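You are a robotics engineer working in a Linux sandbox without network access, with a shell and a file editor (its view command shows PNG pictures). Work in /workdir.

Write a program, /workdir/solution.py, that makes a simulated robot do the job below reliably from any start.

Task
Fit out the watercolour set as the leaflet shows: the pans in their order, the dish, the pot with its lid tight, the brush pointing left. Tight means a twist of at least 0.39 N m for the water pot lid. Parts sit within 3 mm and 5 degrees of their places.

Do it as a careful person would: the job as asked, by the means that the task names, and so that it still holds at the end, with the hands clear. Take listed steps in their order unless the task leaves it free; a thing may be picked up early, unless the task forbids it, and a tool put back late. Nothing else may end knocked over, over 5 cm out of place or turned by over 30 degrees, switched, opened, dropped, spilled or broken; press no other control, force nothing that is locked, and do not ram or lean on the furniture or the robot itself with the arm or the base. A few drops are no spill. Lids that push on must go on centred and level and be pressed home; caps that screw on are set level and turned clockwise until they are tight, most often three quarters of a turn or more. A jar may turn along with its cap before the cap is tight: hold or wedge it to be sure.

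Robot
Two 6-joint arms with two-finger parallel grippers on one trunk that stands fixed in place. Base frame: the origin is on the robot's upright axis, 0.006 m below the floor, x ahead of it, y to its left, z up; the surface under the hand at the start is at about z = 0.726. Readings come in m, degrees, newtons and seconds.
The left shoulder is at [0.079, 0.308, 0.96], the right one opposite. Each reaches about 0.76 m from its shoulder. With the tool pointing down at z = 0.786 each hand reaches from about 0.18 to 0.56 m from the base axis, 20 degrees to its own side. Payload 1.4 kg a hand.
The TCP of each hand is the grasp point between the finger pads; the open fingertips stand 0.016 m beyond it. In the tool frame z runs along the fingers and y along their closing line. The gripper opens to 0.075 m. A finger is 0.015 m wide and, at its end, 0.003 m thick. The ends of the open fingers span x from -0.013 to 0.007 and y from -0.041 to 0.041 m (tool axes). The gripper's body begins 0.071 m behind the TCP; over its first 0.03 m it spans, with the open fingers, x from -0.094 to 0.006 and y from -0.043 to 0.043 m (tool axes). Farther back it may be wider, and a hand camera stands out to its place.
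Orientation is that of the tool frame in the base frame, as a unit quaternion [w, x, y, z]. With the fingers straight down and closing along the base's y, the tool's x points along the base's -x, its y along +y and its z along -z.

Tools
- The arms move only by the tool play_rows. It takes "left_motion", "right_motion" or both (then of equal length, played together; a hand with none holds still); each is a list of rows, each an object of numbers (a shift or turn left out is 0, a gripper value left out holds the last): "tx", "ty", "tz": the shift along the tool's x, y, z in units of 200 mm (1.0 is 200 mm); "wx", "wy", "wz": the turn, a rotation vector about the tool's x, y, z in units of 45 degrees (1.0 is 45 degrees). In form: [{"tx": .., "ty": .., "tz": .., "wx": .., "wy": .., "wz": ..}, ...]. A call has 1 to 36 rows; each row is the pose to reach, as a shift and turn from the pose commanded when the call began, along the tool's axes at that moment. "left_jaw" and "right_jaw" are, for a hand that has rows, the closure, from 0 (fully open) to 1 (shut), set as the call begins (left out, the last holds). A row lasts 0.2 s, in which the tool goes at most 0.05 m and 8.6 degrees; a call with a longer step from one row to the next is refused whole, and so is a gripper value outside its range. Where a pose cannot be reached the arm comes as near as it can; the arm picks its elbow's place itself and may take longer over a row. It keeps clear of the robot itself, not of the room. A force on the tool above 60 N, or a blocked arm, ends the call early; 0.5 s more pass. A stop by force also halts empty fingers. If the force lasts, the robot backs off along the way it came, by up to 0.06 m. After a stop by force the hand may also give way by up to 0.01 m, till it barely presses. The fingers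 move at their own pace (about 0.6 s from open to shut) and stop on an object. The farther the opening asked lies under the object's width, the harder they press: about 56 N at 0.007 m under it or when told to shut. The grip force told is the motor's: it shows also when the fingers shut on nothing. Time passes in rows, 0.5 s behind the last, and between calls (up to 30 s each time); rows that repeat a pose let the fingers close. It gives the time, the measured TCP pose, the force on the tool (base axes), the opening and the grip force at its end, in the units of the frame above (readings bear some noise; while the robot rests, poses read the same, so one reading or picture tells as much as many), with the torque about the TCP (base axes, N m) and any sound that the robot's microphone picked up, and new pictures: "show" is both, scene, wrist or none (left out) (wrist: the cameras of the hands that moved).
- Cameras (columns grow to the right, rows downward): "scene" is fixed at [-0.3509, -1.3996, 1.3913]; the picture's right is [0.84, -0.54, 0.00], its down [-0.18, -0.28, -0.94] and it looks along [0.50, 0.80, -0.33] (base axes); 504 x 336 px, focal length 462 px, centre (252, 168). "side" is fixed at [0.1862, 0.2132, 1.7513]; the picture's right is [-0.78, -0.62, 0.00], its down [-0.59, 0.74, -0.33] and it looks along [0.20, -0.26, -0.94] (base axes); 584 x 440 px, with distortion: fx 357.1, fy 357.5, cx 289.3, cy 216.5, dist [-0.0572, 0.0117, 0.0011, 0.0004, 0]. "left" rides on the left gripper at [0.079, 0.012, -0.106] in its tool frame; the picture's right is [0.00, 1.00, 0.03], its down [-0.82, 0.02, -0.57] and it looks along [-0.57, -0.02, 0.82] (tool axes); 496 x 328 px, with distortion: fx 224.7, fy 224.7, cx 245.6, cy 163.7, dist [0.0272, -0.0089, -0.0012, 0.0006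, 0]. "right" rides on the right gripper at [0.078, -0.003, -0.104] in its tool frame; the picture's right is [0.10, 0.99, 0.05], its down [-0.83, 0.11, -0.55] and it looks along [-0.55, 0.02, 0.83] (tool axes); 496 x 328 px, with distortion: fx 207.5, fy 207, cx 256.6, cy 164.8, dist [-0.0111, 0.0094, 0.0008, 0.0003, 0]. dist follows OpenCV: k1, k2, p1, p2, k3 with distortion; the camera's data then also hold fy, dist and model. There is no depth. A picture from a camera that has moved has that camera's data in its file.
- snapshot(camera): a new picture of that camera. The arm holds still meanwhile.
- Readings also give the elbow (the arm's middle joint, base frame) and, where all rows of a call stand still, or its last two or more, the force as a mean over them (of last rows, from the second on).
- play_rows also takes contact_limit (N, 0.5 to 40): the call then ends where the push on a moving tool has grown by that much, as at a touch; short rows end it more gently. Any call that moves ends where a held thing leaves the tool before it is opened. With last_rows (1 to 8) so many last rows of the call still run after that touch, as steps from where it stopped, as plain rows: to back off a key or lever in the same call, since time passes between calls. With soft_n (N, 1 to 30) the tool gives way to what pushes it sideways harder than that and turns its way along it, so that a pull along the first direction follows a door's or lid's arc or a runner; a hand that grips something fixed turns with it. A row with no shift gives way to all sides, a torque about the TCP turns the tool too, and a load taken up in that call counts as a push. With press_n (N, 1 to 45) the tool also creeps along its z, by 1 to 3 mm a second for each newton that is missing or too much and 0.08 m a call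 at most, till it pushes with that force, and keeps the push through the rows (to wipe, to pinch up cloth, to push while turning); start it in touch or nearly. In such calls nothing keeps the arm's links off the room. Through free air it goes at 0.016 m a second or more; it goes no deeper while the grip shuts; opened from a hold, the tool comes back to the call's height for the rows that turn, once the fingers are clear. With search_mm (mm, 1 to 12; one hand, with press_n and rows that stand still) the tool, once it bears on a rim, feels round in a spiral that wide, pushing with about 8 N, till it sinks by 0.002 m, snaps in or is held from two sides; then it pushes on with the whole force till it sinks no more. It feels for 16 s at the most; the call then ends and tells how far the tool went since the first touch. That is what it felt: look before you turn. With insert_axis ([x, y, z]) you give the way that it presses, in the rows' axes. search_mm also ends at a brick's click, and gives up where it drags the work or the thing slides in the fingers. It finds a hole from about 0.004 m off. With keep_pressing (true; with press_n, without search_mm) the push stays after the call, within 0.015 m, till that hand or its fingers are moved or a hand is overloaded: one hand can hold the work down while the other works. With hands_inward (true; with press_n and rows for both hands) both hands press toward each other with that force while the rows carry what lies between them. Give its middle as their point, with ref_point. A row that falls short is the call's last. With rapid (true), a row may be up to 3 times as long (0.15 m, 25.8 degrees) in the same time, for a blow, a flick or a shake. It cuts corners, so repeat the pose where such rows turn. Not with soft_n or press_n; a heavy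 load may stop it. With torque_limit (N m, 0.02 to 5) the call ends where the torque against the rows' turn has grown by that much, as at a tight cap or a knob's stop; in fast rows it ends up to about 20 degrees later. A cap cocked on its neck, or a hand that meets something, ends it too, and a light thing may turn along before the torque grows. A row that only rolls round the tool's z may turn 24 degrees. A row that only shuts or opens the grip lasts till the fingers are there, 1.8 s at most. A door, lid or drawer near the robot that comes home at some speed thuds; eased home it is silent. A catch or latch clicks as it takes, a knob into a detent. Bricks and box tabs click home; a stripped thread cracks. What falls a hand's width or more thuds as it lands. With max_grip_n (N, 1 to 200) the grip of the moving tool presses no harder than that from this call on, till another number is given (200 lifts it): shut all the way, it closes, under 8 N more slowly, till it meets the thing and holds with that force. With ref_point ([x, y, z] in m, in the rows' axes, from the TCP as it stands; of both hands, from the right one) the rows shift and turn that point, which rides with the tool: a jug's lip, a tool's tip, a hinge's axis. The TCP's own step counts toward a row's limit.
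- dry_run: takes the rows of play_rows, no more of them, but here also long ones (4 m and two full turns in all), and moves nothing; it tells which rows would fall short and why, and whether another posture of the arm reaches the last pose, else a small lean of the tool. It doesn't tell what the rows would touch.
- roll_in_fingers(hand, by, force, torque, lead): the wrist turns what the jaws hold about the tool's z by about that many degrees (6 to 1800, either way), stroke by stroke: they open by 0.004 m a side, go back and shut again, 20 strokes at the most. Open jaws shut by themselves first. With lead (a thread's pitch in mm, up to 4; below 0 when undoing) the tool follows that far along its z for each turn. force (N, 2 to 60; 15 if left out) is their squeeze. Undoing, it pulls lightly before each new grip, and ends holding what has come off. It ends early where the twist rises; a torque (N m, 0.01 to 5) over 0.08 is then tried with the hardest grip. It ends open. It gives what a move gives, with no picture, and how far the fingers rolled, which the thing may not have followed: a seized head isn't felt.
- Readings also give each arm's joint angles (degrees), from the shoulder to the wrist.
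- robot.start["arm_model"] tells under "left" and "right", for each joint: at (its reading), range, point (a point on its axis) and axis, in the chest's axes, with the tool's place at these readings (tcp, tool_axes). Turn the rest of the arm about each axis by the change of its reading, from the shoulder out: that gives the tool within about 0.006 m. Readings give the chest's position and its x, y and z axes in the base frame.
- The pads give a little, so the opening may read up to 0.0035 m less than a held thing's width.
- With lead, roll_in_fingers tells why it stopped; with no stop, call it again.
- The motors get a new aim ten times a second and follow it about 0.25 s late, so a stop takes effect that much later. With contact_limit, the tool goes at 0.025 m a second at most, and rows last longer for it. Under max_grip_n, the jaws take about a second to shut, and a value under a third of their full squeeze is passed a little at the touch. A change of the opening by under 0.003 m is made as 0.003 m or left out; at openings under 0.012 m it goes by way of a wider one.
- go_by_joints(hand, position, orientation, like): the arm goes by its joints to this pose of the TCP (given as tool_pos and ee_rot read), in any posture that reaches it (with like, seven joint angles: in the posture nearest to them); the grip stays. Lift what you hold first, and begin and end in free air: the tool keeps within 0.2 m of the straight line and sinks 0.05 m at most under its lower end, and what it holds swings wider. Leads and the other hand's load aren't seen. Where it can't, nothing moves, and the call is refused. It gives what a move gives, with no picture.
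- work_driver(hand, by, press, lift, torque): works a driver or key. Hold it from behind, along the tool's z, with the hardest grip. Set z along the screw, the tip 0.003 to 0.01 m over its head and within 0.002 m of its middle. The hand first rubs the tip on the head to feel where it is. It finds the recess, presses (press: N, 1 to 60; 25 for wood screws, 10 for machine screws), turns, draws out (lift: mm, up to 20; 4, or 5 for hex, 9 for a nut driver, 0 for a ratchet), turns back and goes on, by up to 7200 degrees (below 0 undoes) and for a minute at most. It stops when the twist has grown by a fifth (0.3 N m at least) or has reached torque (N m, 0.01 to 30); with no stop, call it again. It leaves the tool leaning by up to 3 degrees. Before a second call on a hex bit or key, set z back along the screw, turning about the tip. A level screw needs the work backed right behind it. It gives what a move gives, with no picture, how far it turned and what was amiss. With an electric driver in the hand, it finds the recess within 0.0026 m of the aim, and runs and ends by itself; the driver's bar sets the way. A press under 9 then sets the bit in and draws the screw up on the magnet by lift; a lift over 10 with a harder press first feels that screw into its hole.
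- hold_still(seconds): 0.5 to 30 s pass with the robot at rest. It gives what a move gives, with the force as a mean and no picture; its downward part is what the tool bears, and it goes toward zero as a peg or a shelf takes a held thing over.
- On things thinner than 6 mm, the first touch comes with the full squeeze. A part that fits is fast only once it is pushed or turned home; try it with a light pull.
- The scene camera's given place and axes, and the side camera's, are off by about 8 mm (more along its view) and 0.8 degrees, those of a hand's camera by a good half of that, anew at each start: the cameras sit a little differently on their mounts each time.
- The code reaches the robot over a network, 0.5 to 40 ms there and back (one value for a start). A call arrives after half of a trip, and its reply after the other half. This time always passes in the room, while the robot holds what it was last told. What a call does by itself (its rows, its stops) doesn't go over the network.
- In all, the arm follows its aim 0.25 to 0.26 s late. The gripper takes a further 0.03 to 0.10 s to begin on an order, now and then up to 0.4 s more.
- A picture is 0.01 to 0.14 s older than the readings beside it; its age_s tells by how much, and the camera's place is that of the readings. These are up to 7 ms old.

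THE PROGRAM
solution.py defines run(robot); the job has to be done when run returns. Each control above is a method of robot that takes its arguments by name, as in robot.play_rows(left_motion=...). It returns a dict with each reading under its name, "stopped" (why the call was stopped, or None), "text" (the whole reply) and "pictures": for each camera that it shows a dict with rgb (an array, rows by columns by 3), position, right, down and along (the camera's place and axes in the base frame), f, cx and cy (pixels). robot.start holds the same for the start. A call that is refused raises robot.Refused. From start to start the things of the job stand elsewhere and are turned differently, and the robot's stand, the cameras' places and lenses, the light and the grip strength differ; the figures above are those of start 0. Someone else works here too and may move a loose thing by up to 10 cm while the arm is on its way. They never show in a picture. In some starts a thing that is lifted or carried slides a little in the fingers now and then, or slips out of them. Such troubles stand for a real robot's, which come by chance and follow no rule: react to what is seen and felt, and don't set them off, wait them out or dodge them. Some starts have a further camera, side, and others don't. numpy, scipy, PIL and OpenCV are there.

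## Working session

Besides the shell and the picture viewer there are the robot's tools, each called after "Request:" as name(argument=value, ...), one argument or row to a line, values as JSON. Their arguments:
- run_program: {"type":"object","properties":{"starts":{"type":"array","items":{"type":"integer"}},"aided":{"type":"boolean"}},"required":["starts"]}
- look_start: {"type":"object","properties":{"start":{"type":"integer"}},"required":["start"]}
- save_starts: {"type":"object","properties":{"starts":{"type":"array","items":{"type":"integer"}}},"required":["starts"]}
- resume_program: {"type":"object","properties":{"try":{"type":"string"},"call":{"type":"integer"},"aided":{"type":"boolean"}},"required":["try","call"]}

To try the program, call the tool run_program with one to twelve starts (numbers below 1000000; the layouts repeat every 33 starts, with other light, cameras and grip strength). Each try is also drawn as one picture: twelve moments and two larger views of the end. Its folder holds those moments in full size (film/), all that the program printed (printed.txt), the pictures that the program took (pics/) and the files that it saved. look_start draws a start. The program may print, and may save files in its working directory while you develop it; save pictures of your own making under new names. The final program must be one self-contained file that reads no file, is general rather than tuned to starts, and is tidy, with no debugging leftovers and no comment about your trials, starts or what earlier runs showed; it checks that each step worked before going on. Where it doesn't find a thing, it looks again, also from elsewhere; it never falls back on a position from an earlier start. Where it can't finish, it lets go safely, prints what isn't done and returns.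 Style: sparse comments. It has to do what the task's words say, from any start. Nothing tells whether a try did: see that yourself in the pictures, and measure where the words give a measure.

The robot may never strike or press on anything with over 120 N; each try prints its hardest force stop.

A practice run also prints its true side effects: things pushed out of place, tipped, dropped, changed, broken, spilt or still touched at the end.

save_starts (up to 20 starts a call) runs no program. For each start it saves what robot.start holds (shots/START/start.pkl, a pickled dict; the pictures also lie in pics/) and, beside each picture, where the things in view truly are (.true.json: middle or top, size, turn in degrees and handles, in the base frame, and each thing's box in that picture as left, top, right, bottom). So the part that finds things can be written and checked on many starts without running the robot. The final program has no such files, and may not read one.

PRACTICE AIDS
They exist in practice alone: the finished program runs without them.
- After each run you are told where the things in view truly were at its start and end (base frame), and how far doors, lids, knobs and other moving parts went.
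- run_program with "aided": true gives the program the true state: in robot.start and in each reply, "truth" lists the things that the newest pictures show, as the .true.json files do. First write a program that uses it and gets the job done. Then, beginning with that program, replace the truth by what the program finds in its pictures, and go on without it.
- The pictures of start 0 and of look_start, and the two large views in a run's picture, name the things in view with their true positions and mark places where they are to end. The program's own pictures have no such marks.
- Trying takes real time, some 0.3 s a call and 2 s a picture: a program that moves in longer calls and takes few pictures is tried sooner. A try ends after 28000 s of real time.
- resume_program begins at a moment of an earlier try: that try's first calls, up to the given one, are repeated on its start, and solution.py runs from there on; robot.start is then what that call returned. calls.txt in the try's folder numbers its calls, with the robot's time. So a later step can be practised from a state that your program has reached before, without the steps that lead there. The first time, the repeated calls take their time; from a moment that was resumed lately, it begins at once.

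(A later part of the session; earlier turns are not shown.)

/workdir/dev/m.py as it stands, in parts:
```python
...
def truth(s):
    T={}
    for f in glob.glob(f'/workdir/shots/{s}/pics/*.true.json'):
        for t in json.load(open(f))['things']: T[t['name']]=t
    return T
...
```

```bash
cd /workdir/dev; cat src/80_plan.py src/85_handle.py
```

```text
# ---------------------------------------------------------------- choosing grips

HAND_OVER = 1.5  # what it costs to put a part down on the way and take it anew


class Planner(Bench):
    def effort(self, hand, tool, opening, boxes, care):
        """How awkward it is to work with the tool in this pose; infinite if it can't be done."""
        room = hand.room(tool)
        if room < -0.5 * DEG:
            return np.inf
        body = hand.body(opening)
        boxes = [box for box in boxes if norm(box[0][:3, 3] - tool[:3, 3]) < norm(box[1]) + 0.24]
        free = clearance(apply(tool, body), boxes, 0.05 * norm((body - TIP) * [1, 0, 1]))
        if free < -5 * MM:
            return np.inf
        sight = np.arccos(unit(tool[:3, :3] @ (hand.mount[:3, 3] - TIP))[2])
        return (max(1 - room / (14 * DEG), 0) ** 2 + 0.4 * max(1 - free / (1.5 * MM), 0) ** 2
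                + (care * max(sight - 50 * DEG, 0) / (20 * DEG)) ** 2 + 6 * (room < 2 * DEG or free < -1.5 * MM))

    def easiest(self, hand, part, grip, T, care=0.5):
        """The least effort, and the tool pose for it, with which the hand holds the part at T."""
        boxes = self.boxes(part, *hand.carried)
        opening = grip.opening if care < 1 else grip.width + 4 * MM
        tools = [T @ S @ grip.T for S in part.turns()]
        return min(((self.effort(hand, tool, opening, boxes, care), tool) for tool in tools), key=lambda e: e[0])

    def target(self, part):
        """Where the part is let go over its seat."""
        return self.holder @ part.seat(self.k, -part.sunk(self.k))

    def free_spots(self, part):
        """Poses in which the part stands level and clear of all else, each with its cost."""
        boxes = self.boxes(part)[2:]
        radius = norm(part.half) * self.k if part.period else part.half[0] * self.k
        for x, y in itertools.product(np.arange(-0.275, 0.1, 0.03), np.arange(-0.27, 0.34, 0.03)):
            p = apply(self.board, (x, y, 0))
            p[2] = self.ground(p) + part.height * self.k
            free = clearance(p - EZ * (part.height - 10) * self.k, boxes) - radius
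            if abs(self.on_board(p)) > radius + 0.012 and free > 0.018:
                yield shift(p), 0.3 * max(1 - free / 0.05, 0)

    def stopover(self, part, holds):
        """The cheapest spot to stand the part on that suits all these pairs of hand and grip."""
        def handy(spot):
            return spot[1] + sum(20 * (norm(spot[0][:2, 3] - hand.chain.base[:2]) - 0.36
                                       - 0.2 * np.sin(slope(grip.T))) ** 2 for hand, grip in holds)

        best = np.inf, None
        for n, (spot, cost) in enumerate(sorted(self.free_spots(part), key=handy)):
            if n >= 8 and best[1] is not None:
                break
            for yaw in np.arange(0, part.period or 0.1, 22.5 * DEG):
                total, T = cost, spot @ turn(EZ * yaw)
                for hand, grip in holds:
                    total += self.easiest(hand, part, grip, T)[0] if total < best[0] else 0
                best = min(best, (total, T), key=lambda b: b[0])
        return best

    def ways_home(self, part):
        """All pairs of hand and grip, and what it costs to seat the part with each."""
        holds = [(hand, grip) for hand in self.hands for grip in part.grips(self.k)]
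        return holds, np.array([self.easiest(hand, part, grip, self.target(part), 1)[0] + grip.cost / 2
                                if grip.neat else np.inf for hand, grip in holds])

    def plan(self, part):
        """Hand, grip and tool pose for taking the part, and a spot to stand it on if it can't go straight home."""
        holds, put = self.ways_home(part)
        takes = [self.easiest(hand, part, grip, part.T) for hand, grip in holds]
        take = np.array([cost for cost, _ in takes]) + [grip.cost / 2 for _, grip in holds]
        i = np.argmin(take + put)
        best = take[i] + put[i], i, None
        for i, j in itertools.product(np.argsort(take)[:3], np.argsort(put)[:3]):
            if take[i] + put[j] + HAND_OVER < best[0] - (0.6 if best[2] is not None else 0):
                cost, spot = self.stopover(part, [holds[i], holds[j]])
                best = min(best, (take[i] + put[j] + HAND_OVER + cost / 2, i, spot), key=lambda b: b[0])
        cost, i, spot = best
        if cost == np.inf:
            raise Trouble("no way to bring the %s to its place" % part.name)
        note('plan', part.name, cost, take[i], put[i], put.min(), holds[i][0].name, 'pitch', 180 - slope(holds[i][1].T) / DEG, 'width', holds[i][1].width * 1000, spot is not None and spot[:3, 3] * 1000)
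        return *holds[i], takes[i][1], spot
# ---------------------------------------------------------------- taking and putting

def within(d, across, height, degrees):
    return norm(d[:2]) < across * MM and abs(d[2]) < height * MM and norm(d[3:]) < degrees * DEG


def across_sight(view, A, B):
    """How far two poses lie apart across the line of sight, where a picture is exact, and along it."""
    sight, d = unit(A[:3, 3] - view.T[:3, 3]), B[:3, 3] - A[:3, 3]
    return norm(np.cross(d, sight)), d @ sight


class Handler(Planner):
    def set_holder(self, T):
        self.holder = T
        for part in self.parts:
            if part.home is not None:
                part.T = T @ part.home

    def follow_holder(self, view, search=8 * MM):
        free = view.free.copy()
        for part in self.parts:
            if part.T is not None and part.home is None and self.on_holder(part.T[:3, 3]) > -0.02:
                blank(view, apply(part.T, part.points(self.k)))
        fit = closest(self.fit_holder(view, reach) for reach in (0, search))
        view.free = free
        note('holder', fit.support, fit.count, gap_between(self.holder, fit.T) / U)
        if fit.support < 0.55 or fit.count < 30:
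            raise Trouble("the holder isn't where it was")
        self.set_holder(fit.T)

    def follow(self, view, part, search, steady=False):
        """Bring the part's pose up to date. It keeps its tilt, a steady one its place too, unless plainly changed."""
        def shape(eye):
            model = part.shape(eye, self.k)
            P = apply(part.T, model[:, :3])
            return model[(self.on_holder(P) < 0) | (apply(inv(self.holder), P)[:, 2] > 2.5 * MM)]

        turns = np.array([0, -6, 6]) * DEG if part.period and search > 5 * MM else (0,)
        fit = fit_pose(view, shape, part.T, spread(6, part.play * EZ + 0.03), search, turns)
        loose = fit_pose(view, shape, fit.T, spread(6, part.play), reaches=(5, 4, 3, 2, 1.5))
        note(part.name, fit.support, fit.count, gap_between(part.T, fit.T) / U, 'loose', loose.closeness - fit.closeness, slope(inv(fit.T) @ loose.T) / DEG)
        if slope(inv(fit.T) @ loose.T) > 3 * DEG and loose.closeness > fit.closeness + 0.1:
            fit = loose
        if fit.support < 0.55 or fit.count < 20:
            raise Trouble("the %s isn't where it was" % part.name)
        across, along = across_sight(view, part.T, fit.T)
        if not steady or fit is loose:
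            part.T = fit.T
        elif across > 0.7 * MM:
            part.T = shift(unit(part.T[:3, 3] - view.T[:3, 3]) * (np.clip(along, -across, across) - along)) @ fit.T

    def watch(self, hand, part, search=5 * MM, steady=False):
        view = hand.look()
        if part in hand.carried:
            part.T = view.tool @ hand.carried[part]
        self.follow(view, part, search, steady)
        if part in hand.carried:
            hand.carried[part] = inv(view.tool) @ part.T
        return view

    def take(self, part):
        """Pick the part up. Returns the spot to stand it on if it can't go straight home."""
        for _ in range(3):
            hand, grip, tool, spot = self.plan(part)
            planned, hold = part.T, inv(part.T) @ tool
            self.park(self.other(hand))
            self.travel(hand, hand.raised(tool, 0.05 + part.bite * MM), OPEN)
            self.watch(hand, part, 18 * MM)
            if within(gap_between(planned, part.T), 8, 8, 5):
                break
        self.close_on(hand, part, hold, grip)
        hand.step(EZ * 0.026, 4 * MM)
        self.watch(hand, part, 8 * MM)
        return spot

    def close_on(self, hand, part, hold, grip, from_above=True):
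        for above, height in [(part.bite + 8, 4)] * from_above + [(0, 1.3)]:
            for _ in range(5):
                hand.move(hand.raised(part.T @ hold, above * MM), opening=grip.opening)
                self.watch(hand, part)
                d = gap_between(hand.T, hand.raised(part.T @ hold, above * MM))
                note('reach', above, d / U)
                if within(d, 2.5, height, 2):
                    break
            if not within(d, 6, 4, 6):
                raise Trouble("the %s is out of reach" % part.name)
        hand.set_jaw(0, 5, max_grip_n=part.squeeze)
        note('gap', hand.gap * 1000, grip.width * 1000)
        if abs(hand.gap - grip.width + 1.5 * MM) > 3.5 * MM:
            raise Trouble("the fingers missed the %s" % part.name)
        hand.carried[part], part.home = part.clamped(inv(hand.T) @ part.T), None

    def let_go(self, hand, part):
        part.T = hand.T @ hand.carried[part]
        hand.carried.clear()
        hand.set_jaw(hand.gap + 7 * MM, 4)
        hand.step(EZ * (part.bite + 10) * MM, 4 * MM)
        hand.step(EZ * 0.02, 0.01, opening=OPEN)

    def as_held(self, hand, part):
        return Grip(inv(hand.carried[part]), hand.gap, 0, 3 * MM)

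    def stand(self, hand, part, spot=None):
        """Stand the part on the spot, or on another if the hand can't reach that one as it holds the part."""
        held = self.as_held(hand, part)
        if spot is None or self.easiest(hand, part, held, spot)[0] > 5:
            holds, costs = self.ways_home(part)
            found = (self.stopover(part, [(hand, held)] + after)[1] for after in ([holds[costs.argmin()]], []))
            spot = next((T for T in found if T is not None), None)
            if spot is None:
                raise Trouble("there is no room to put the %s down" % part.name)
        tool = self.easiest(hand, part, held, spot)[1]
        spot = tool @ hand.carried[part]
        self.travel(hand, hand.raised(tool, 0.012))
        with contextlib.suppress(Trouble):
            self.watch(hand, part, 8 * MM)
        tool = spot @ inv(hand.carried[part])
        hand.move(shift(0, 0, 6 * MM) @ tool)
        hand.lower(shift(0, 0, -MM) @ tool)
        self.let_go(hand, part)
        part.T = levelled(part.T)

    def insert(self, hand, part):
        """Dip one edge of the part into its seat, slide that edge to the wall, and stand the part upright there."""
        k, sunk = self.k, part.sunk(self.k)
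        cost, tool = self.easiest(hand, part, self.as_held(hand, part), self.target(part), 1)
        if cost == np.inf:
            raise Trouble("the %s can't be seated as it is held" % part.name)
        S, foot = inv(self.target(part)) @ tool @ hand.carried[part], shift(0, 0, -part.height * k)

        def goal(above, aside, tilt=(0, 0, 0)):
            return self.holder @ part.seat(k, above) @ foot @ pose(rot(tilt), aside * MM) @ inv(foot) @ S @ inv(hand.carried[part])

        def height():
            return (inv(self.holder @ part.seat(k, 0) @ foot) @ hand.T @ hand.carried[part] @ inv(S) @ foot)[2, 3]

        def look():
            self.follow_holder(self.watch(hand, part, steady=True))
            note('AT', gap_between(part.seat(k, 0) @ foot, inv(self.holder) @ part.T @ inv(S) @ foot) / U, 'F', hand.reply[hand.name + '_contact_force'])

        boxes, entries = self.boxes(part), part.entries((inv(self.target(part)) @ tool @ hand.mount)[:3, 3])
        efforts = [self.effort(hand, goal(0, 0 * way, tilt), hand.gap, boxes, 1) for way, tilt in entries]
        entries = [entries[i] for i in np.argsort(efforts) if efforts[i] <= min(efforts) + 4]
        note('entry', entries[0][0], cost, np.array(efforts))
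        self.travel(hand, hand.raised(goal(0, np.zeros(3), entries[0][1]), 0.024))
        self.follow_holder(self.watch(hand, part, 8 * MM), 16 * MM)
        for wide, (way, tilt) in zip((1, 1.2, 1.4, 1.6), itertools.cycle(entries)):
            short, past = -part.aside * wide * way, 1.1 * wide ** 2 * way
            for _ in range(5):
                hand.move(goal(6 * MM, short, tilt))
                look()
                if within(gap_between(hand.T, goal(6 * MM, short, tilt)), 1.2, 2, 1):
                    break
            hand.lower(goal(-MM, short, tilt), goal(-3.3 * MM, past, tilt))
            for _ in range(6):
                before = height()
                hand.lower(goal(max(before - 4.5 * MM, -sunk - 0.7 * MM), past))
                note('sink', before * 1000, height() * 1000)
                if height() > before - MM or height() < MM - sunk:
                    break
            look()
            if height() < -0.62 * sunk:
                return
            hand.step(EZ * 0.012, 3 * MM)
        raise Trouble("the %s doesn't go in" % part.name)

    def check_seat(self, view, part):
        """Note where the part lies at its seat, and whether that is home."""
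        part.home = None
        self.follow_holder(view)
        self.follow(view, part, 8 * MM)
        seat = self.holder @ part.seat(self.k)
        across, along = across_sight(view, seat, part.T)
        turned = min(norm(rotvec(inv(seat @ S) @ part.T) * (part.play > 1)) for S in part.turns())
        note('HOME', part.name, across * 1000, along * 1000, turned / DEG, gap_between(part.seat(self.k), inv(self.holder) @ part.T)[:3] * 1000)
        if across < 1.5 * MM and abs(along) < 3.5 * MM and turned < 4 * DEG:
            part.home = inv(self.holder) @ part.T

    def put(self, hand, part):
        self.insert(hand, part)
        self.let_go(hand, part)
        part.T = self.holder @ part.seat(self.k)
        self.check_seat(hand.look(), part)
```

```bash
cd /workdir/dev; cat src/88_lid.py src/90_job.py exp9.py dbg.py m.py ed.py
```

```text
# ---------------------------------------------------------------- screwing the lid on

RUN_DOWN = 560 * DEG
TWIST = 0.72  # N m as read: the 0.39 asked for, the wrist's friction and a margin
STROKE = 50 * DEG
STAND_BY = 0.07


class Closer(Handler):
    def spin(self, hand, T, angle):
        """Turn the hand about the z axis of frame T."""
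        start, n = hand.true(hand.command), int(np.ceil(abs(angle) / (7 * DEG) + 1e-6))
        axis = shift(start[:3, 3] - hand.T[:3, 3]) @ T
        rows = [hand.chain.nearest(hand.read(axis @ turn(EZ * angle * (i + 1) / n) @ inv(axis) @ start)) for i in range(n)]
        hand.play(rows + rows[-1:])

    def best_stroke(self):
        """Hand, grip, first tool pose and angle of a long clockwise stroke on the lid, from whose end it can be lifted."""
        boxes, best, step = self.boxes(self.jar), (np.inf,), 15 * DEG
        for hand, grip in itertools.product(self.hands, self.jar.grips(self.k)):
            tools = [self.jar.T @ turn(-EZ * step * i) @ grip.T for i in range(24)] * 2
            cost = [self.effort(hand, tool, grip.opening, boxes, 0.5) for tool in tools[:24]] * 2
            for first, n in itertools.product(range(24), range(2, 11)):
                total = max(cost[first:first + n + 1]) + 10 / n + (np.pi - slope(grip.T)) / (15 * DEG)
                if total < best[0]:
                    total += self.effort(hand, shift(0, 0, 0.025) @ tools[first + n], grip.opening, boxes, 0) / 2
                    best = min(best, (total, hand, grip, tools[first], n * step), key=lambda b: b[0])
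        if best[0] == np.inf:
            raise Trouble("no way to turn the lid")
        note('stroke', best[0], best[1].name, 180 - slope(best[2].T) / DEG, best[4] / DEG)
        return best[1:]

    def screw_down(self):
        """Run the lid down on the seated pot, which turns along once the lid is snug, and lift both by the lid."""
        jar = self.jar
        hand, grip, tool, stroke = self.best_stroke()
        hold = inv(jar.T) @ tool
        self.park(self.other(hand))
        self.travel(hand, hand.raised(tool, 0.04), OPEN)
        self.watch(hand, jar, 18 * MM)
        for i in range(min(int(np.ceil(RUN_DOWN / stroke)), 6)):
            if i:
                hand.carried.clear()
                hand.set_jaw(grip.opening + 6 * MM)
                self.spin(hand, jar.T, stroke)
                self.watch(hand, jar, 8 * MM)
            self.close_on(hand, jar, hold, grip, not i)
            hand.step(-EZ * 3.5 * MM, MM)
            self.spin(hand, hand.T @ hand.carried[jar], -stroke)
            st('stroke', hand)
        hand.step(EZ * 0.02, 2 * MM)
        hand.step(EZ * 0.018, 4 * MM)
        view = self.watch(hand, jar, 8 * MM)
        self.follow_holder(view, 16 * MM)
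        left = fit_pose(view, lambda eye: pot_shape(eye, self.k), self.holder @ self.pot.seat(self.k), spread(3, 1), 4 * MM)
        note('left behind', left.support)
        if left.support > 0.7:
            self.parts[9:10], self.pot.T, self.lid.T, self.lid.home = [self.pot, self.lid], left.T, jar.T, None
            hand.carried[self.lid] = hand.carried.pop(jar)
            raise Trouble("the lid hasn't caught the thread")

    def clasp(self, T, back=0.0):
        """The helping hand at the foot of the closed pot. It comes along T's x and from below, clear of the other hand."""
        return T @ pose(rot(-EY * 113 * DEG) @ DOWN, -44 * self.k * EZ) @ shift(0, 0, -7 * MM - back)

    def meeting(self, hand):
        """A low pose for the closed pot at which both hands have room, and the pose of the hand that holds it there."""
        helper, grip, boxes = self.other(hand), inv(hand.carried[self.jar]), self.boxes(self.jar)
        best = (np.inf,)
        for z, x, y in itertools.product(np.arange(0.18, 0.3, 0.02), np.arange(0.28, 0.53, 0.05), np.arange(0.25, -0.2, -0.05)):
            p = np.array([x, y * hand.side, self.table + z])
            cost, T = 12 * z, pose(rot(EZ * helper.bearing(p)) @ rot(EY * 25 * DEG), p)
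            for back in (STAND_BY, STAND_BY / 2, 0):
                low = shift(0, 0, -0.012) @ self.clasp(T, back)
                cost += self.effort(helper, low, OPEN, boxes, 0) if cost < best[0] else 0
            for away in np.array([0, -20, 20, -40, 40, -60, 60, -80, 80]) * DEG:
                total, middle = cost + away ** 2, T @ turn(EZ * (away - heading(grip)))
                for a in (-STROKE / 2, STROKE / 2):
                    total += self.effort(hand, middle @ turn(EZ * a) @ grip, hand.gap, boxes, 0) if total < best[0] else 0
                best = min(best, (total, T, middle @ grip), key=lambda b: b[0])
        if best[0] == np.inf:
            raise Trouble("no room for both hands at the pot")
        note('meeting', best[0], best[1][:3, 3] * 1000, heading(inv(best[1]) @ best[2]) / DEG)
        return best[1:]

    def clasp_pot(self, helper, T):
        """Guide the helping hand round the pot by its own camera."""
        foot = shift(0, 0, -JAR_Z * self.k) @ turn(EX * np.pi)

        def seen(search):
            view = helper.look()
            fit = fit_pose(view, lambda eye: foot_shape(eye, self.k), T @ foot, spread(10, np.array([1.5, 1.5, 0.03])),
                           search, reaches=(5, 4, 3, 2, 1.5), plane=view.T)
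            note('foot', fit.support, fit.count, gap_between(T @ foot, fit.T) / U)
            if fit.support < 0.5:
                raise Trouble("the helping hand doesn't see the pot")
            return fit.T @ inv(foot)

        T = seen(0.03)
        for back, close in ((0.03, 3), (0, 1.8)):
            for _ in range(4):
                helper.move(self.clasp(T, back))
                T = seen(8 * MM)
                note('clasp', gap_between(helper.T, self.clasp(T, back)) / U)
                if within(gap_between(helper.T, self.clasp(T, back)), close, 2.5, 2):
                    break

    def twist(self, hand, helper):
        """One stroke, in small steps, with the pot held fast. Tells whether the lid came tight."""
        helper.set_jaw(0, 5, max_grip_n=200)
        st('clasped %.1f' % (helper.gap * 1000), hand)
        if abs(helper.gap - 2 * POT_R * self.k + 1.5 * MM) > 3.5 * MM:
            raise Trouble("the helping hand missed the pot")
        for _ in range(10):
            self.spin(hand, hand.T @ hand.carried[self.jar], -STROKE / 10)
            st('twist', hand)
            if np.dot(hand.reply[hand.name + "_ft_torque"], (hand.reading @ hand.carried[self.jar])[:3, 2]) > TWIST:
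                return True
        return False

    def tighten(self, hand):
        """One hand holds the pot from the side while the other turns the lid."""
        helper = self.other(hand)
        T, tool = self.meeting(hand)
        self.park(helper)
        self.travel(hand, tool)
        self.travel(helper, self.clasp(T, STAND_BY), OPEN)
        stand_by = helper.T
        try:
            self.clasp_pot(helper, T)
            for back in [STROKE / 2] + [STROKE] * 14:
                self.spin(hand, hand.T @ hand.carried[self.jar], back)
                self.tight = self.twist(hand, helper)
                if self.tight:
                    break
                helper.set_jaw(helper.gap + 0.016, 4)
        finally:
            helper.set_jaw(OPEN, 5)
            helper.step(gap_between(helper.T, stand_by)[:3])
            self.park(helper)
        self.watch(hand, self.jar, 8 * MM)
# ---------------------------------------------------------------- the job

class Job(Closer):
    def find_holder_again(self):
        for distance, roll in ((0.26, 0), (0.33, -40), (0.33, 40), (0.22, 0)):
            hand = self.nearest_hand(self.holder[:3, 3])
            for view in self.tour(hand, [hand.aimed(self.holder[:3, 3], distance, roll)]):
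                if (fit := self.spot_holder(view)) is not None:
                    return self.set_holder(fit.T)
        raise Trouble("the holder wasn't found again")

    def inspect(self, part):
        seat = self.holder @ part.seat(self.k)
        hand = self.nearest_hand(seat[:3, 3])
        for view in self.tour(hand, [hand.aimed(seat[:3, 3], 0.19, 0, 15)]):
            part.T = seat
            self.check_seat(view, part)

    def back_off(self, hand):
        """Lift the hand out of the work, with what it still holds."""
        hand.play([hand.command] * 7)
        for part, hold in hand.carried.items():
            part.T = hand.T @ hold
        if hand.gap < 6 * MM:
            hand.carried.clear()
        if not hand.carried:
            hand.set_jaw(hand.gap + 7 * MM)
        if hand.T[2, 3] < self.table + 0.11:
            hand.step(EZ * 0.035, 4 * MM)

    def holding(self, part):
        return next((hand for hand in self.hands if part in hand.carried), None)

    def recover(self, part):
        """After a mishap: get clear, and see anew where the holder and the part are."""
        for hand in self.hands:
            self.back_off(hand)
        at_seat = part.T is not None and norm(gap_between(part.T, self.target(part))[:2]) < 0.015
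        self.find_holder_again()
        if hand := self.holding(part):
            return self.watch(hand, part, 12 * MM) if part.failures % 2 else self.stand(hand, part)
        if at_seat:
            with contextlib.suppress(Trouble):
                return self.inspect(part)
        self.search([part])

    def advance(self, part):
        """Bring the part one stage nearer to being fitted."""
        loose, spot = part is self.jar and not self.tight, None
        if part.T is None:
            self.search([part])
        if loose and part.home is not None:
            self.screw_down()
        elif not self.holding(part):
            spot = self.take(part)
        if loose:
            self.tighten(self.holding(part))
        if spot is None:
            self.put(self.holding(part), part)
        else:
            self.stand(self.holding(part), part, spot)

    def undone(self):
        if self.lid in self.parts and self.lid.home is not None:
            self.parts[9:11], self.jar.T, self.jar.home = [self.jar], self.lid.T, self.lid.home
        return [part for part in self.parts if part.home is None or part is self.jar and not self.tight]

    def next_part(self):
        """The first part that is still to do. A pan that gives trouble waits for the other pans."""
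        todo = [part for part in self.undone() if part.failures < 8 and (part is not self.lid or self.pot.home is not None)]
        return min(todo, key=lambda part: part.failures // 2 if part in self.pans else np.inf, default=None)

    def work(self):
        upset = None
        for _ in range(120):
            part = upset if upset in self.parts else self.next_part()
            if part is None:
                break
            try:
                self.recover(part) if upset else self.advance(part)
                upset = None
            except Trouble as trouble:
                note('TROUBLE', trouble)
                part.failures += 1
                upset = part if part.failures <= 8 else None

    def survey(self):
        views = self.calibrate()
        self.read_leaflet(views)
        with contextlib.suppress(Trouble):
            self.search(self.parts, views)
TWIST = 1.5
def run(robot):
    b = Job(robot); b.survey()
    for p in b.pans[2:]: p.failures = 9
    b.work()
    for h in b.hands: b.park(h)
    print([p.name for p in b.undone() if p not in b.pans[2:]])


# ---- development only
import pickle as _pickle, time as _time, traceback as _tb
np.set_printoptions(precision=2, suppress=True, linewidth=200)
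_LOG, _TXT = [], []
U = np.array([MM] * 3 + [DEG] * 3)
def note(*a):
    _TXT.append('#%d ' % (len(_LOG) - 1) + ' '.join(' '.join(('%.3g' % x if isinstance(x, float) else str(x)).split()) for x in a))
_look = Hand.look
def _look2(self):
    v = _look(self)
    v.rec = dict(png=cv2.imencode('.png', v.rgb)[1], hand=self.name, reading=v.reading, gap=v.gap, T=v.T, tool=v.tool, fits=[],
                 reply={k: x for k, x in self.reply.items() if k not in ('pictures', 'text')}, cmd=self.command)
    _LOG.append(v.rec)
    return v
Hand.look = _look2
_fit = fit_pose
def fit_pose(view, shape, T, *a, **k):
    f = _fit(view, shape, T, *a, **k)
    if hasattr(view, 'rec'):
        uv, _, seen = drawn(view, shape(apply(inv(f.T), view.T[:3, 3])), f.T)
        view.rec['fits'].append((uv[seen].astype(np.float32), f.support, f.T, T))
    return f
class _Spy:
    def __init__(s, r): s._r = r; s.n = 0; s.truth = []
    def __getattr__(s, n):
        a = getattr(s._r, n)
        if n in ('start', 'Refused'): return a
        def call(**k):
            r = a(**k); s.n += 1
            if r.get('truth'): s.truth = r['truth']
            extra = [l for l in r['text'].split('\n') if not l.startswith(('left_', 'right_', 'time', 'chest', 'taken', 'left joints', 'right joints', 'truth', 'stops so far', 'stopped in'))]
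            if r['stopped'] or extra: note('CALL', s.n, n, r['stopped'], ' | '.join(extra)[:400])
            return r
        return call
_run = run
def run(robot):
    t = _time.time()
    try: _run(_Spy(robot))
    except Exception: note(_tb.format_exc()); print(_tb.format_exc()[-600:])
    note('real time', _time.time() - t, 'cpu', _time.process_time())
    _pickle.dump([dict(robot.start)] + _LOG, open('log.pkl', 'wb'))
    open('notes.txt', 'w').write('\n'.join(_TXT) + '\n')
def st(tag, hand):
    hand.look()
    T = {t['name']: t for t in getattr(hand.robot, 'truth', [])}; r = hand.reply; o = 'left' if hand.name == 'right' else 'right'
    g = lambda n: (T[n]['centre'], T[n]['yaw'], T[n]['tilt']) if n in T else (0, 0, 0)
    p, l = g('water pot'), g('water pot lid')
    note('ST', tag, 'Mz', float(np.dot(r[hand.name + '_ft_torque'], (hand.reading @ list(hand.carried.values())[0])[:3, 2])), 'F', r[hand.name + '_contact_force'], r[o + '_contact_force'], r[o + '_ft_torque'][2], 'lag', gap_between(hand.command, hand.reading)[5] / DEG, 'pot', p[1:], 'rel', (l[1] - p[1]) % 360, 'call', hand.robot.n)
import pickle, numpy as np, cv2, sys
def load(s): return pickle.load(open(f'/workdir/shots/{s}/start.pkl','rb'))
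def save(n,im): cv2.imwrite(f'/workdir/dev/{n}.png',im[...,::-1] if im.ndim==3 else im)
def grid(ims,c):
    h=max(i.shape[0] for i in ims); w=max(i.shape[1] for i in ims)
    r=(len(ims)+c-1)//c
    o=np.zeros((r*h,c*w,3),np.uint8)
    for k,i in enumerate(ims):
        if i.ndim==2: i=np.dstack([i]*3)
        o[k//c*h:k//c*h+i.shape[0],k%c*w:k%c*w+i.shape[1]]=i
    return o
import json,glob
def truth(s):
    T={}
    for f in glob.glob(f'/workdir/shots/{s}/pics/*.true.json'):
        for t in json.load(open(f))['things']: T[t['name']]=t
    return T
np.set_printoptions(precision=3,suppress=True,linewidth=170)
def src(*names):
    return '\n\n'.join(open(f).read() for f in sorted(glob.glob('/workdir/dev/src/*.py')) if not names or any(n in f for n in names))
for _f in sorted(glob.glob('/workdir/dev/src/*.py')): exec(compile(open(_f).read(),_f,'exec'))
def log(run): return pickle.load(open(glob.glob(f'/workdir/runs/{run}*/log.pkl')[0],'rb'))
def u8(a): return np.clip(a,0,255).astype(np.uint8)
def readT(r,h): return pose(from_quaternion(r[h+'_ee_rot']),r[h+'_tool_pos'])
def zoom(im,c,half,k,marks=(),gain=1.0):
    hx,hy=(half,half) if np.isscalar(half) else half
    M=np.array([[k,0,(hx-c[0])*k],[0,k,(hy-c[1])*k]],float)
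    o=u8(cv2.warpAffine(im,M,(int(2*hx*k),int(2*hy*k)),flags=cv2.INTER_CUBIC)*gain)
    for uv,col in marks:
        for p in np.reshape(uv,(-1,2)):
            if np.abs(p).max()<5000: cv2.circle(o,tuple(np.rint((M@np.r_[p,1])*16).astype(int).tolist()),18,col,-1,cv2.LINE_AA,4)
    return o
def label(im,t):
    cv2.putText(im,str(t),(3,14),0,0.5,(0,0,0),3); cv2.putText(im,str(t),(3,14),0,0.5,(255,255,0),1); return im
def gridlines(im,xs,ys,step=0.01):
    for a,ax in ((xs,0),(ys,1)):
        for g in np.arange(np.ceil(min(a)/step),np.floor(max(a)/step)+1)*step:
            i=int(np.argmin(abs(a-g)))
            if ax==0: im[::4,i]=(255,0,0); cv2.putText(im,'%d'%round(g*1000),(i+1,10),0,0.35,(0,0,255))
            else: im[i,::4]=(255,0,0); cv2.putText(im,'%d'%round(g*1000),(1,i-1),0,0.35,(0,0,255))
    return im
U=np.array([MM]*3+[DEG]*3)
def calviews(run):
    L=log(run); out=[]
    for h in('left','right'):
        rs=[r for r in L[1:] if r['hand']==h]
        op=[r for r in rs if r[h+'_finger_gap']>0.074]
        pic=dict(op[0]['pictures'][h]); pic['rgb']=u8(np.mean([r['pictures'][h]['rgb'] for r in op if r['tag']!='holder'],0))
        v=View(pic); v.T=inv(readT(op[0],h))@v.T; g=op[0][h+'_finger_gap']
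        mv=np.array(list(itertools.product(*[np.arange(-10,11)*MM]*3)))
        T=shift(mv[sweep(v,finger_shape(g),np.eye(4),mv).argmax()])
        f=fit_pose(v,lambda e:finger_shape(g),T,U*[4,4,4,.3,.3,.3]); M=inv(f.T)@v.T
        for r in rs:
            u=View(r['pictures'][h]); u.tool=readT(r,h); u.T=u.tool@M; u.M=M; u.r=r; u.hand=h; u.tag=r['tag']; u.gap=r[h+'_finger_gap']
            blank_gripper(u,u.tool,u.gap); out.append(u)
    return L[0],out
def scale_of(s): return truth(s)['watercolour work board']['size'][0]/0.675
def rundir(run): return sorted(glob.glob(f'/workdir/runs/*{run}'))[-1]
def recs(run):
    L=pickle.load(open(rundir(run)+'/log.pkl','rb')); return L[0],L[1:]
def mkview(st,r):
    v=View(dict(st['pictures'][r['hand']],rgb=cv2.imdecode(r['png'],1))); v.T=r['T']; v.tool=r['tool']; v.gap=r['gap']; v.reading=r['reading']; blank_gripper(v,v.tool,v.gap); return v
def note(*a): pass
def aligned_truth(s,H,k):
    TT=truth(s%33); t=TT['walnut paint holder']
    A=pose(rot(EZ*heading(H)),H[:3,3])@inv(pose(rot(EZ*t['yaw']*DEG),np.array(t['centre'])+EZ*3.7*k)); out={}
    for n,t in TT.items():
        if 'size' in t: out[n]=(A@pose(rot(EZ*t['yaw']*DEG),np.array(t['centre'])+EZ*t['size'][2]/2*('brush' not in n)),t['tilt'])
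    return out
def replay(s):
    st,L=recs('010_start%d'%s); H,k=L[0]['H'],L[0]['k']
    class R: start=st
    hands={n:Hand(R,n) for n in('left','right')}; V=[]
    for r in L:
        v=mkview(st,r); h=v.hand=hands[r['hand']]; h.mount=r['mount']; v.eye=None; v.grazing=[]; V.append(v)
    return list(hands.values()),V,H,k
def calibrated(s):
    hands,V,H,k=replay(s); H,B,k,E=pickle.load(open('/workdir/dev/calib.pkl','rb'))[s]
    for h,e in zip(hands,E): h.errors=e
    return hands,[v.hand.locate(v) for v in V],H,B,k
def bench(s):
    hands,V,H,B,k=calibrated(s); b=Job(hands[0].robot); b.hands,b.holder,b.board,b.k=hands,H,B,k
    for v in V: v.found={}
    for h in hands: h.white=np.median([v.white for v in V[:12] if v.hand is h])
    return b,V
def partviews(run):
    st,L=recs(run); txt=open(rundir(run)+'/notes.txt').read().split('\n'); k=scale_of(int(run.split('start')[1])%33)*MM; out=[]
    for l in txt:
        g=re.match(r'#(\d+) (\w+ pan|dish|pot|lid|brush) ([\d.]+) ',l)
        if g:
            r=L[int(g[1])]; v=mkview(st,r); v.i=int(g[1]); v.name=g[2]; v.k=k; v.fits=r['fits']; v.run=run; v.r=r
            v.held=r['reply'][r['hand']+'_finger_force']>8
            if v.held: v.free[:]=1; blank_gripper(v,v.tool,v.gap+6*MM)
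            out.append(v)
    return out
def sub(path,*pairs):
    path=path if '/' in path else __import__('glob').glob('/workdir/dev/src/*%s*'%path)[0]
    s=open(path).read()
    for a,b in zip(pairs[::2],pairs[1::2]):
        assert s.count(a)==1,(s.count(a),a)
        s=s.replace(a,b)
    open(path,'w').write(s)
def cut(path,a,b,new):
    import glob
    p=glob.glob('/workdir/dev/src/*%s*'%path)[0]; s=open(p).read(); assert s.count(a)==1,a; i=s.index(a); j=s.index(b,i+1) if b else len(s)
    open(p,'w').write(s[:i]+new+s[j:])
```

```bash
cd /workdir/dev; cat show.py tr.py n.sh at.py ms.py t2.py; ls /workdir/runs | tail -8
```

```text
# show.py RUN idx,idx,a-b [zoom half-width] [n = no marks] -> dev/a.png
from m import *
st,L=recs(sys.argv[1]); idx=[]
for t in sys.argv[2].split(','):
    a=[int(x) for x in t.split('-')]; idx+=range(a[0],a[-1]+1)
z=int(sys.argv[3]) if len(sys.argv)>3 else 0; o=[]
cols=[(255,255,0),(0,255,255),(255,0,255),(0,255,0)]
for i in idx:
    if i>=len(L): break
    r=L[i]; v=mkview(st,r); mk=[(f[0],cols[j%4]) for j,f in enumerate(r['fits'][-4:])] if len(sys.argv)<5 else []
    o.append(label(zoom(v.rgb,v.project(apply(v.tool,[0,0,0.016])),(z,z*0.75),210/z,mk) if z else zoom(v.rgb,(248,150),(248,150),0.9,mk),'%d %s'%(i,r['hand'][0])))
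save('a',grid(o,min(4,len(o))))
# tr.py RUN pattern [max per start] : frames at which a TROUBLE matching the pattern was noted
from m import *
o=[]
for d in sorted(glob.glob('../runs/%s_*'%sys.argv[1])):
    N=open(d+'/notes.txt').read().split('\n'); hits=[(int(l[1:].split()[0]),l,N[j-1]) for j,l in enumerate(N) if re.search(sys.argv[2],l)]
    if not hits: continue
    st,L=recs(d[8:]); seen={}
    for i,l,p in hits:
        key=l.split(' ',1)[1][:22]; seen[key]=seen.get(key,0)+1
        if seen[key]>int((sys.argv+[1])[3]) or len(o)>=12: continue
        r=L[i]; v=mkview(st,r); F=[f for f in r['fits'] if len(f[0])]; print(d[17:],l[:50],'|',p[:80])
        c=np.clip(F[-1][0].mean(0),(110,80),(386,248)) if F else (248,160)
        o.append(label(zoom(v.rgb,c,(110,80),1.8,[(f[0][::2],(255,255,0)) for f in F[-1:]]),'%s %d'%(d[17:],i)))
save('a',grid(o,min(4,len(o))))
# n.sh RUN from to [grep -v pattern]
awk -v a=$2 -v b=$3 '{n=substr($1,2)+0} n>=a&&n<=b' /workdir/runs/$1/notes.txt | grep -v "${4:-miss}" | cut -c1-${5:-120}
import sys,re,glob
for d in sorted(glob.glob('../runs/%s_*'%sys.argv[1])):
    N=open(d+'/notes.txt').read().split('\n'); name=''; n=0; last=''; sk=None; cnt={}
    for l in N:
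        g=re.match(r'#\d+ plan (.*?) [\d.e+-]+ .*(left|right) pitch (\S+) width (\S+)',l)
        if g: name='%s %s p%.0f w%.0f'%(g[1][:6],g[2][0],float(g[3]),float(g[4]))
        if ' meeting ' in l: name='jar'
        if ' sink ' in l and sk is None: sk=l.split()[2]
        if ' AT ' in l:
            a=' '.join('%.1f'%float(x) for x in re.search(r'\[(.*?)\]',l)[1].split())
            cnt[name]=cnt.get(name,0)+(sk is not None)
            if sk is not None and re.search(sys.argv[2],name) and (cnt[name]<=int(sys.argv[3]) or float(a.split()[2])<-3): print(d[17:],l.split()[0],name,'| hover',' '.join(last.split()[:2]),'| slid',sk,'| end',a)
            sk=None; last=a
from m import *
for d in sorted(glob.glob('../runs/%s_*'%sys.argv[1])):
    A=np.array([' '.join(re.findall(r'\[(.*?)\]',l)).split() for l in open(d+'/notes.txt') if ' miss ' in l],float)
    print(d[8:],len(A),'miss mad',(np.median(abs(A[:,:6]),0)*1.48).round(1),'lead',np.median(A[:,6:12],0).round(1),'trail',np.median(A[:,12:],0).round(2))
from m import *
from scipy.spatial import ConvexHull
def hulls(gap):
    H=[]
    for side in(-1,1):
        P=np.vstack([FINGER_OUTER,FINGER_INNER,[[-95,22,-52],[-95,22,-66],[-95,0,-66],[8,0,-66],[-5.4,2.3,16]]]); H.append((P+[0,gap/2,0])*[1,side,1])
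    box=lambda *a: np.array(list(itertools.product(*a)),float)
    H+=[box((-94,8),(-48,48),(-64,-101)),box((-76,-12),(-32,32),(-101,-200)),box((-150,-76),(-32,32),(-134,-198)),box((0,92),(-14,14),(-92,-120))]
    out=[]
    for P in H:
        c=ConvexHull(P); S=np.vstack([np.linspace(P[a],P[b],25) for s in c.simplices for a,b in itertools.combinations(s,2)]); out.append((c.equations,S))
    return out
def clear(A,B,ha,hb):
    best=(1e9,)
    for X,h1,h2 in((inv(A)@B,ha,hb),(inv(B)@A,hb,ha)):
        for j,(_,S) in enumerate(h2):
            P=apply(X,S*MM)/MM
            for i,(E,_) in enumerate(h1): best=min(best,((P@E[:,:3].T+E[:,3]).max(1).min(),i,j))
    return best[0]
ha=hulls(42)
def poseB(lean,depth,z,back=0): return shift(0,0,-depth*MM)@pose(rot(-EY*lean*DEG)@DOWN)@shift(0,0,-(z+back)*MM)

if __name__=='__main__':
  print('yaw          ',np.arange(0,181,15))
  hb=hulls(42)
  for lean,depth,z in((90,47,9),(100,46,9),(110,45,9),(120,44,9),(130,43,9)):
    for pitch in(0,10,20,35,45):
      print(lean,depth,z,'%2d'%pitch,np.array([clear(grip_pose(9*MM,pitch*DEG,y*DEG),poseB(lean,depth,z),ha,hb) for y in range(0,181,15)]).round().astype(int))
020_start10
020_start2
020_start6
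021_start0
021_start1
021_start10
021_start3
021_start6
```

View /workdir/start0/pics/000_side.png

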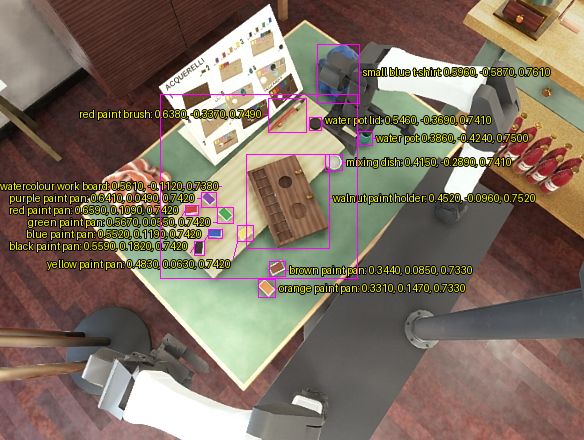

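```bash
cd /workdir/dev; python3 at.py 021 . 3 | cut -c1-130 | head -70; python3 -c "
from m import *
for n,t in truth(0).items():
    print(n,{k:v for k,v in t.items() if k not in ('name','box')})
" | cut -c1-400 | head -30
```

```text
0 #46 yellow l p10 w41 | hover 1.5 1.6 | slid -3.27 | end 1.1 1.6 1.1 -0.7 2.5 0.1
0 #53 yellow l p10 w41 | hover 1.8 1.6 | slid -3.76 | end 1.4 1.3 1.0 -0.9 2.6 -0.1
0 #59 yellow l p10 w41 | hover 2.3 -2.2 | slid -2.56 | end 2.5 -2.1 1.9 -3.1 2.5 -0.1
0 #70 yellow l p10 w41 | hover -3.1 -2.8 | slid -3.17 | end -0.7 -0.2 -3.8 -2.6 4.2 -0.7
0 #79 orange l p10 w41 | hover 1.9 1.1 | slid -2.47 | end 1.6 0.9 0.4 -0.6 2.4 0.0
0 #83 orange l p10 w41 | hover 1.9 -2.2 | slid -1.1 | end 3.2 -2.1 1.3 -3.0 2.4 -0.3
0 #88 orange l p10 w41 | hover -2.9 3.2 | slid -1.51 | end -0.3 1.6 0.5 0.0 3.7 -0.2
0 #107 orange l p10 w41 | hover -1.8 -2.3 | slid -3.19 | end -0.7 -0.1 -3.4 -2.7 4.3 -0.7
0 #147 dish r p10 w50 | hover -0.4 3.1 | slid -3.92 | end 2.3 -0.7 5.5 0.1 -4.1 -0.1
0 #148 dish r p10 w50 | hover 2.3 -0.7 | slid -2.02 | end 1.7 0.0 1.9 -1.4 1.8 0.6
0 #151 dish r p10 w50 | hover -2.2 0.6 | slid -3.25 | end -0.9 -0.7 -2.5 -1.2 4.5 1.0
0 #177 dish r p10 w50 | hover -3.6 -0.8 | slid -3.48 | end 1.3 -0.1 -3.7 -1.1 4.9 1.0
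0 #186 pot r p10 w41 | hover -2.5 0.1 | slid -1.93 | end -1.4 1.5 -1.1 0.7 1.2 1.3
0 #188 pot r p10 w41 | hover 2.1 0.2 | slid -5.29 | end 0.3 0.6 -12.1 0.2 -0.8 0.2
0 #196 lid r p10 w42 | hover 2.4 -0.3 | slid -1.89 | end 0.6 -0.0 -0.8 0.1 0.8 1.0
0 #198 lid r p10 w42 | hover -3.2 0.8 | slid -1.72 | end -2.5 0.9 -0.3 -0.3 0.3 0.9
0 #201 lid r p10 w42 | hover 2.4 0.5 | slid -1.81 | end 2.0 0.0 -0.6 0.7 0.0 1.0
0 #208 lid r p10 w42 | hover 1.5 0.2 | slid -2.32 | end 0.3 -0.8 -6.0 0.4 0.8 1.1
0 #254 jar | hover -2.5 -0.5 | slid -3.6 | end -0.4 0.6 -5.3 0.2 0.4 1.0
0 #258 jar | hover 1.9 -0.9 | slid -3.54 | end -0.5 0.3 -12.1 -0.0 -0.4 0.1
1 #48 yellow l p20 w26 | hover -0.7 -2.1 | slid -0.72 | end 0.4 -1.6 -0.1 -0.4 0.5 -0.4
1 #52 yellow l p20 w26 | hover 2.2 -1.7 | slid -1.05 | end 2.5 0.4 -0.1 1.1 -1.4 -0.3
1 #58 yellow l p20 w26 | hover -2.5 2.7 | slid 0.113 | end -0.3 3.3 -0.8 5.5 0.4 0.4
1 #72 yellow l p20 w26 | hover -1.6 -2.1 | slid -3.02 | end 0.3 -0.1 -4.4 -0.2 1.2 -0.6
1 #81 orange l p10 w42 | hover 0.6 1.8 | slid -0.578 | end 1.6 1.9 0.0 0.4 -1.1 -0.7
1 #84 orange l p10 w42 | hover 1.4 -1.9 | slid -1.16 | end 2.3 0.6 -0.4 -0.6 -1.4 -0.8
1 #86 orange l p10 w42 | hover -2.4 1.9 | slid -2.93 | end -0.1 -0.3 -4.7 0.7 0.8 -0.3
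1 #94 dish r p10 w51 | hover -0.2 -1.2 | slid -3.16 | end 0.2 -0.6 -4.8 -0.8 0.5 1.2
1 #114 pot r p10 w42 | hover -2.0 -1.4 | slid -1.97 | end -0.6 -2.0 5.1 -2.0 4.4 -0.2
1 #116 pot r p10 w42 | hover -2.6 -0.9 | slid -3.43 | end 0.3 0.0 -4.6 -0.1 0.4 1.0
1 #118 pot r p10 w42 | hover 2.0 0.5 | slid -2.54 | end 0.6 -0.2 -4.4 -0.2 -0.3 0.2
1 #123 pot r p10 w42 | hover 4.2 1.4 | slid -4.18 | end 0.5 0.1 -13.3 0.1 -0.9 0.3
1 #133 lid r p10 w42 | hover -1.9 1.0 | slid -3.55 | end 0.0 -0.2 -5.6 0.1 -0.5 0.3
1 #173 jar | hover 1.7 1.6 | slid -3.15 | end -0.8 -0.9 -13.2 -0.0 -0.2 0.6
1 #183 closed r p10 w42 | hover -2.6 -0.2 | slid -3.64 | end 0.5 -0.5 -5.8 -0.7 0.8 0.8
1 #185 closed r p10 w42 | hover 1.3 0.8 | slid -3.2 | end 0.9 -0.5 -5.5 -0.2 -0.3 0.3
1 #188 closed r p10 w42 | hover -2.1 -2.1 | slid -3.62 | end 1.0 -0.1 -6.0 -0.2 0.8 0.9
1 #190 closed r p10 w42 | hover 2.9 1.7 | slid -2.88 | end 1.5 -0.3 -5.6 0.0 -0.7 0.1
1 #199 closed r p10 w42 | hover 2.9 0.5 | slid -3.69 | end 2.0 0.1 -6.1 0.0 -0.7 0.1
1 #203 closed r p10 w42 | hover 2.7 2.1 | slid -2.71 | end 2.3 0.1 -6.2 0.2 -0.7 -0.0
1 #213 closed r p10 w42 | hover -2.4 -1.2 | slid -3.4 | end 0.0 -0.5 -13.0 -0.1 0.8 0.7
1 #223 brush r p10 w11 | hover 0.0 1.3 | slid -4 | end 0.0 -0.1 -4.8 -1.7 -0.6 -0.0
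1 #228 brush r p10 w11 | hover 0.3 -1.2 | slid -3.95 | end -0.9 0.1 -4.6 -1.7 -0.6 0.6
1 #232 brush r p10 w11 | hover -0.9 -0.4 | slid -2.88 | end 1.2 0.4 -4.6 -1.9 -0.7 0.3
1 #235 brush r p10 w11 | hover -0.2 0.6 | slid -3.42 | end 0.7 0.2 -4.8 -1.8 -0.8 -0.1
1 #241 brush r p10 w11 | hover 0.9 0.1 | slid -2.43 | end 0.0 0.3 -4.3 -1.6 -0.9 0.1
1 #244 brush r p10 w11 | hover -1.1 -0.2 | slid -3.2 | end -1.4 -0.2 -4.1 -1.7 -0.3 0.4
1 #247 brush r p10 w11 | hover -0.9 0.3 | slid -3.26 | end -0.6 0.2 -4.2 -2.0 -0.6 0.3
1 #252 brush r p10 w11 | hover 0.6 0.2 | slid -3.18 | end -0.5 0.2 -4.3 -1.8 -0.8 -0.0
1 #258 brush r p10 w11 | hover 0.1 0.4 | slid -2.16 | end -0.8 -0.1 -3.9 -1.9 -0.2 0.5
1 #262 brush r p10 w11 | hover 0.9 0.1 | slid -2.92 | end -0.1 -0.3 -4.1 -1.6 -0.5 0.2
1 #265 brush r p10 w11 | hover -1.2 -0.5 | slid -3.15 | end -0.5 0.1 -4.0 -1.7 -0.4 0.2
1 #268 brush r p10 w11 | hover 0.7 0.0 | slid -2.84 | end -1.1 -0.2 -4.0 -1.6 -0.3 0.1
1 #274 brush r p10 w11 | hover -1.2 -0.4 | slid -2.91 | end -1.9 -0.0 -4.4 -1.9 -0.1 0.7
1 #278 brush r p10 w11 | hover -0.4 0.9 | slid -3.4 | end 0.8 -0.2 -4.8 -2.1 -0.8 0.0
1 #281 brush r p10 w11 | hover -0.9 0.3 | slid -3.74 | end 0.2 0.4 -4.8 -1.9 -0.7 0.2
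1 #286 brush r p10 w11 | hover -0.0 0.1 | slid -3.96 | end -0.3 -0.3 -4.7 -1.8 -0.7 0.3
1 #292 brush r p10 w11 | hover 0.8 -0.7 | slid -3.04 | end -0.1 0.2 -3.9 -1.8 -0.4 0.6
1 #295 brush r p10 w11 | hover -0.8 0.3 | slid -2.99 | end 0.0 -0.1 -4.2 -1.7 -0.9 0.2
1 #298 brush r p10 w11 | hover 0.2 1.2 | slid -2.8 | end -0.1 0.4 -4.2 -1.6 -0.7 0.1
1 #301 brush r p10 w11 | hover -0.4 -0.1 | slid -2.67 | end -1.1 0.6 -4.0 -1.5 -0.2 0.0
10 #64 yellow l p10 w44 | hover -1.4 -1.3 | slid -0.64 | end -0.7 -1.3 0.0 -0.9 1.2 -1.5
10 #68 yellow l p10 w44 | hover -1.6 1.5 | slid -3.28 | end -0.2 -0.4 -4.1 0.1 1.1 -0.2
10 #77 orange l p10 w44 | hover -1.7 -1.0 | slid -4.28 | end -0.8 0.6 -4.7 -0.7 1.0 -1.0
10 #86 dish r p20 w54 | hover 1.4 -0.6 | slid 0.0647 | end 12.2 0.6 1.9 -0.2 -2.7 0.4
10 #90 dish r p20 w54 | hover -3.5 -0.1 | slid -2.62 | end -1.0 1.1 -3.5 0.5 -0.0 0.5
10 #92 dish r p20 w54 | hover 2.9 0.2 | slid 0.282 | end 7.3 2.8 1.4 -0.1 -2.5 0.5
10 #119 dish l p10 w54 | hover 0.7 3.2 | slid -1.71 | end 0.9 -0.3 -4.9 -0.2 -0.5 0.1
10 #137 pot l p28 w44 | hover 1.2 -1.3 | slid -1.61 | end 2.9 -2.9 -12.3 -1.1 -0.5 -0.1
10 #153 lid l p28 w45 | hover -1.7 1.1 | slid -1.61 | end 1.5 -1.7 -6.9 -0.5 0.1 -0.4
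walnut paint holder {'centre': [0.452, -0.096, 0.752], 'size': [0.259, 0.163, 0.033], 'yaw': -30.0, 'tilt': 0, 'foot_top_z': [0.735, 0.768]}
yellow paint pan {'centre': [0.483, 0.063, 0.742], 'size': [0.026, 0.041, 0.013], 'yaw': -14.0, 'tilt': 0, 'foot_top_z': [0.735, 0.748]}
orange paint pan {'centre': [0.331, 0.147, 0.733], 'size': [0.026, 0.041, 0.013], 'yaw': -95.0, 'tilt': 0, 'foot_top_z': [0.726, 0.74]}
red paint pan {'centre': [0.659, 0.109, 0.742], 'size': [0.026, 0.041, 0.013], 'yaw': 133.0, 'tilt': 0, 'foot_top_z': [0.735, 0.748]}
purple paint pan {'centre': [0.641, 0.049, 0.742], 'size': [0.026, 0.041, 0.013], 'yaw': 85.0, 'tilt': 0, 'foot_top_z': [0.735, 0.748]}
blue paint pan {'centre': [0.552, 0.119, 0.742], 'size': [0.026, 0.041, 0.013], 'yaw': 126.0, 'tilt': 0, 'foot_top_z': [0.735, 0.748]}
green paint pan {'centre': [0.567, 0.055, 0.742], 'size': [0.026, 0.041, 0.013], 'yaw': 85.0, 'tilt': 0, 'foot_top_z': [0.735, 0.748]}
brown paint pan {'centre': [0.344, 0.085, 0.733], 'size': [0.026, 0.041, 0.013], 'yaw': 156.0, 'tilt': 0, 'foot_top_z': [0.726, 0.74]}
black paint pan {'centre': [0.559, 0.182, 0.742], 'size': [0.026, 0.041, 0.013], 'yaw': 38.0, 'tilt': 0, 'foot_top_z': [0.735, 0.748]}
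mixing dish {'centre': [0.415, -0.289, 0.741], 'size': [0.05, 0.05, 0.017], 'yaw': -68.0, 'tilt': 16, 'foot_top_z': [0.724, 0.758]}
water pot {'centre': [0.386, -0.424, 0.75], 'size': [0.041, 0.041, 0.046], 'yaw': -176.0, 'tilt': 0, 'foot_top_z': [0.726, 0.773]}
red paint brush {'centre': [0.638, -0.337, 0.749], 'size': [0.185, 0.011, 0.011], 'yaw': 85.0, 'tilt': 0, 'foot_top_z': [0.744, 0.755]}
water pot lid {'centre': [0.546, -0.369, 0.741], 'size': [0.042, 0.042, 0.012], 'yaw': 166.0, 'tilt': 0, 'foot_top_z': [0.735, 0.747]}
watercolour work board {'centre': [0.561, -0.112, 0.738], 'size': [0.649, 0.241, 0.022], 'yaw': -95.0, 'tilt': 0, 'foot_top_z': [0.726, 0.749]}
small blue t-shirt {'centre': [0.596, -0.587, 0.761], 'corners': [[0.566, -0.483, 0.732], [0.491, -0.56, 0.74], [0.609, -0.698, 0.735], [0.696, -0.619, 0.728]], 'top_z': 0.847, 'own_corners': [[0.528, -0.58, 0.728], [0.584, -0.584, 0.728], [0.617, -0.682, 0.728], [0.545, -0.5, 0.732]], 'lies_open': 0.21, 'neck': [0.687, -0.599, 0.728]}
```

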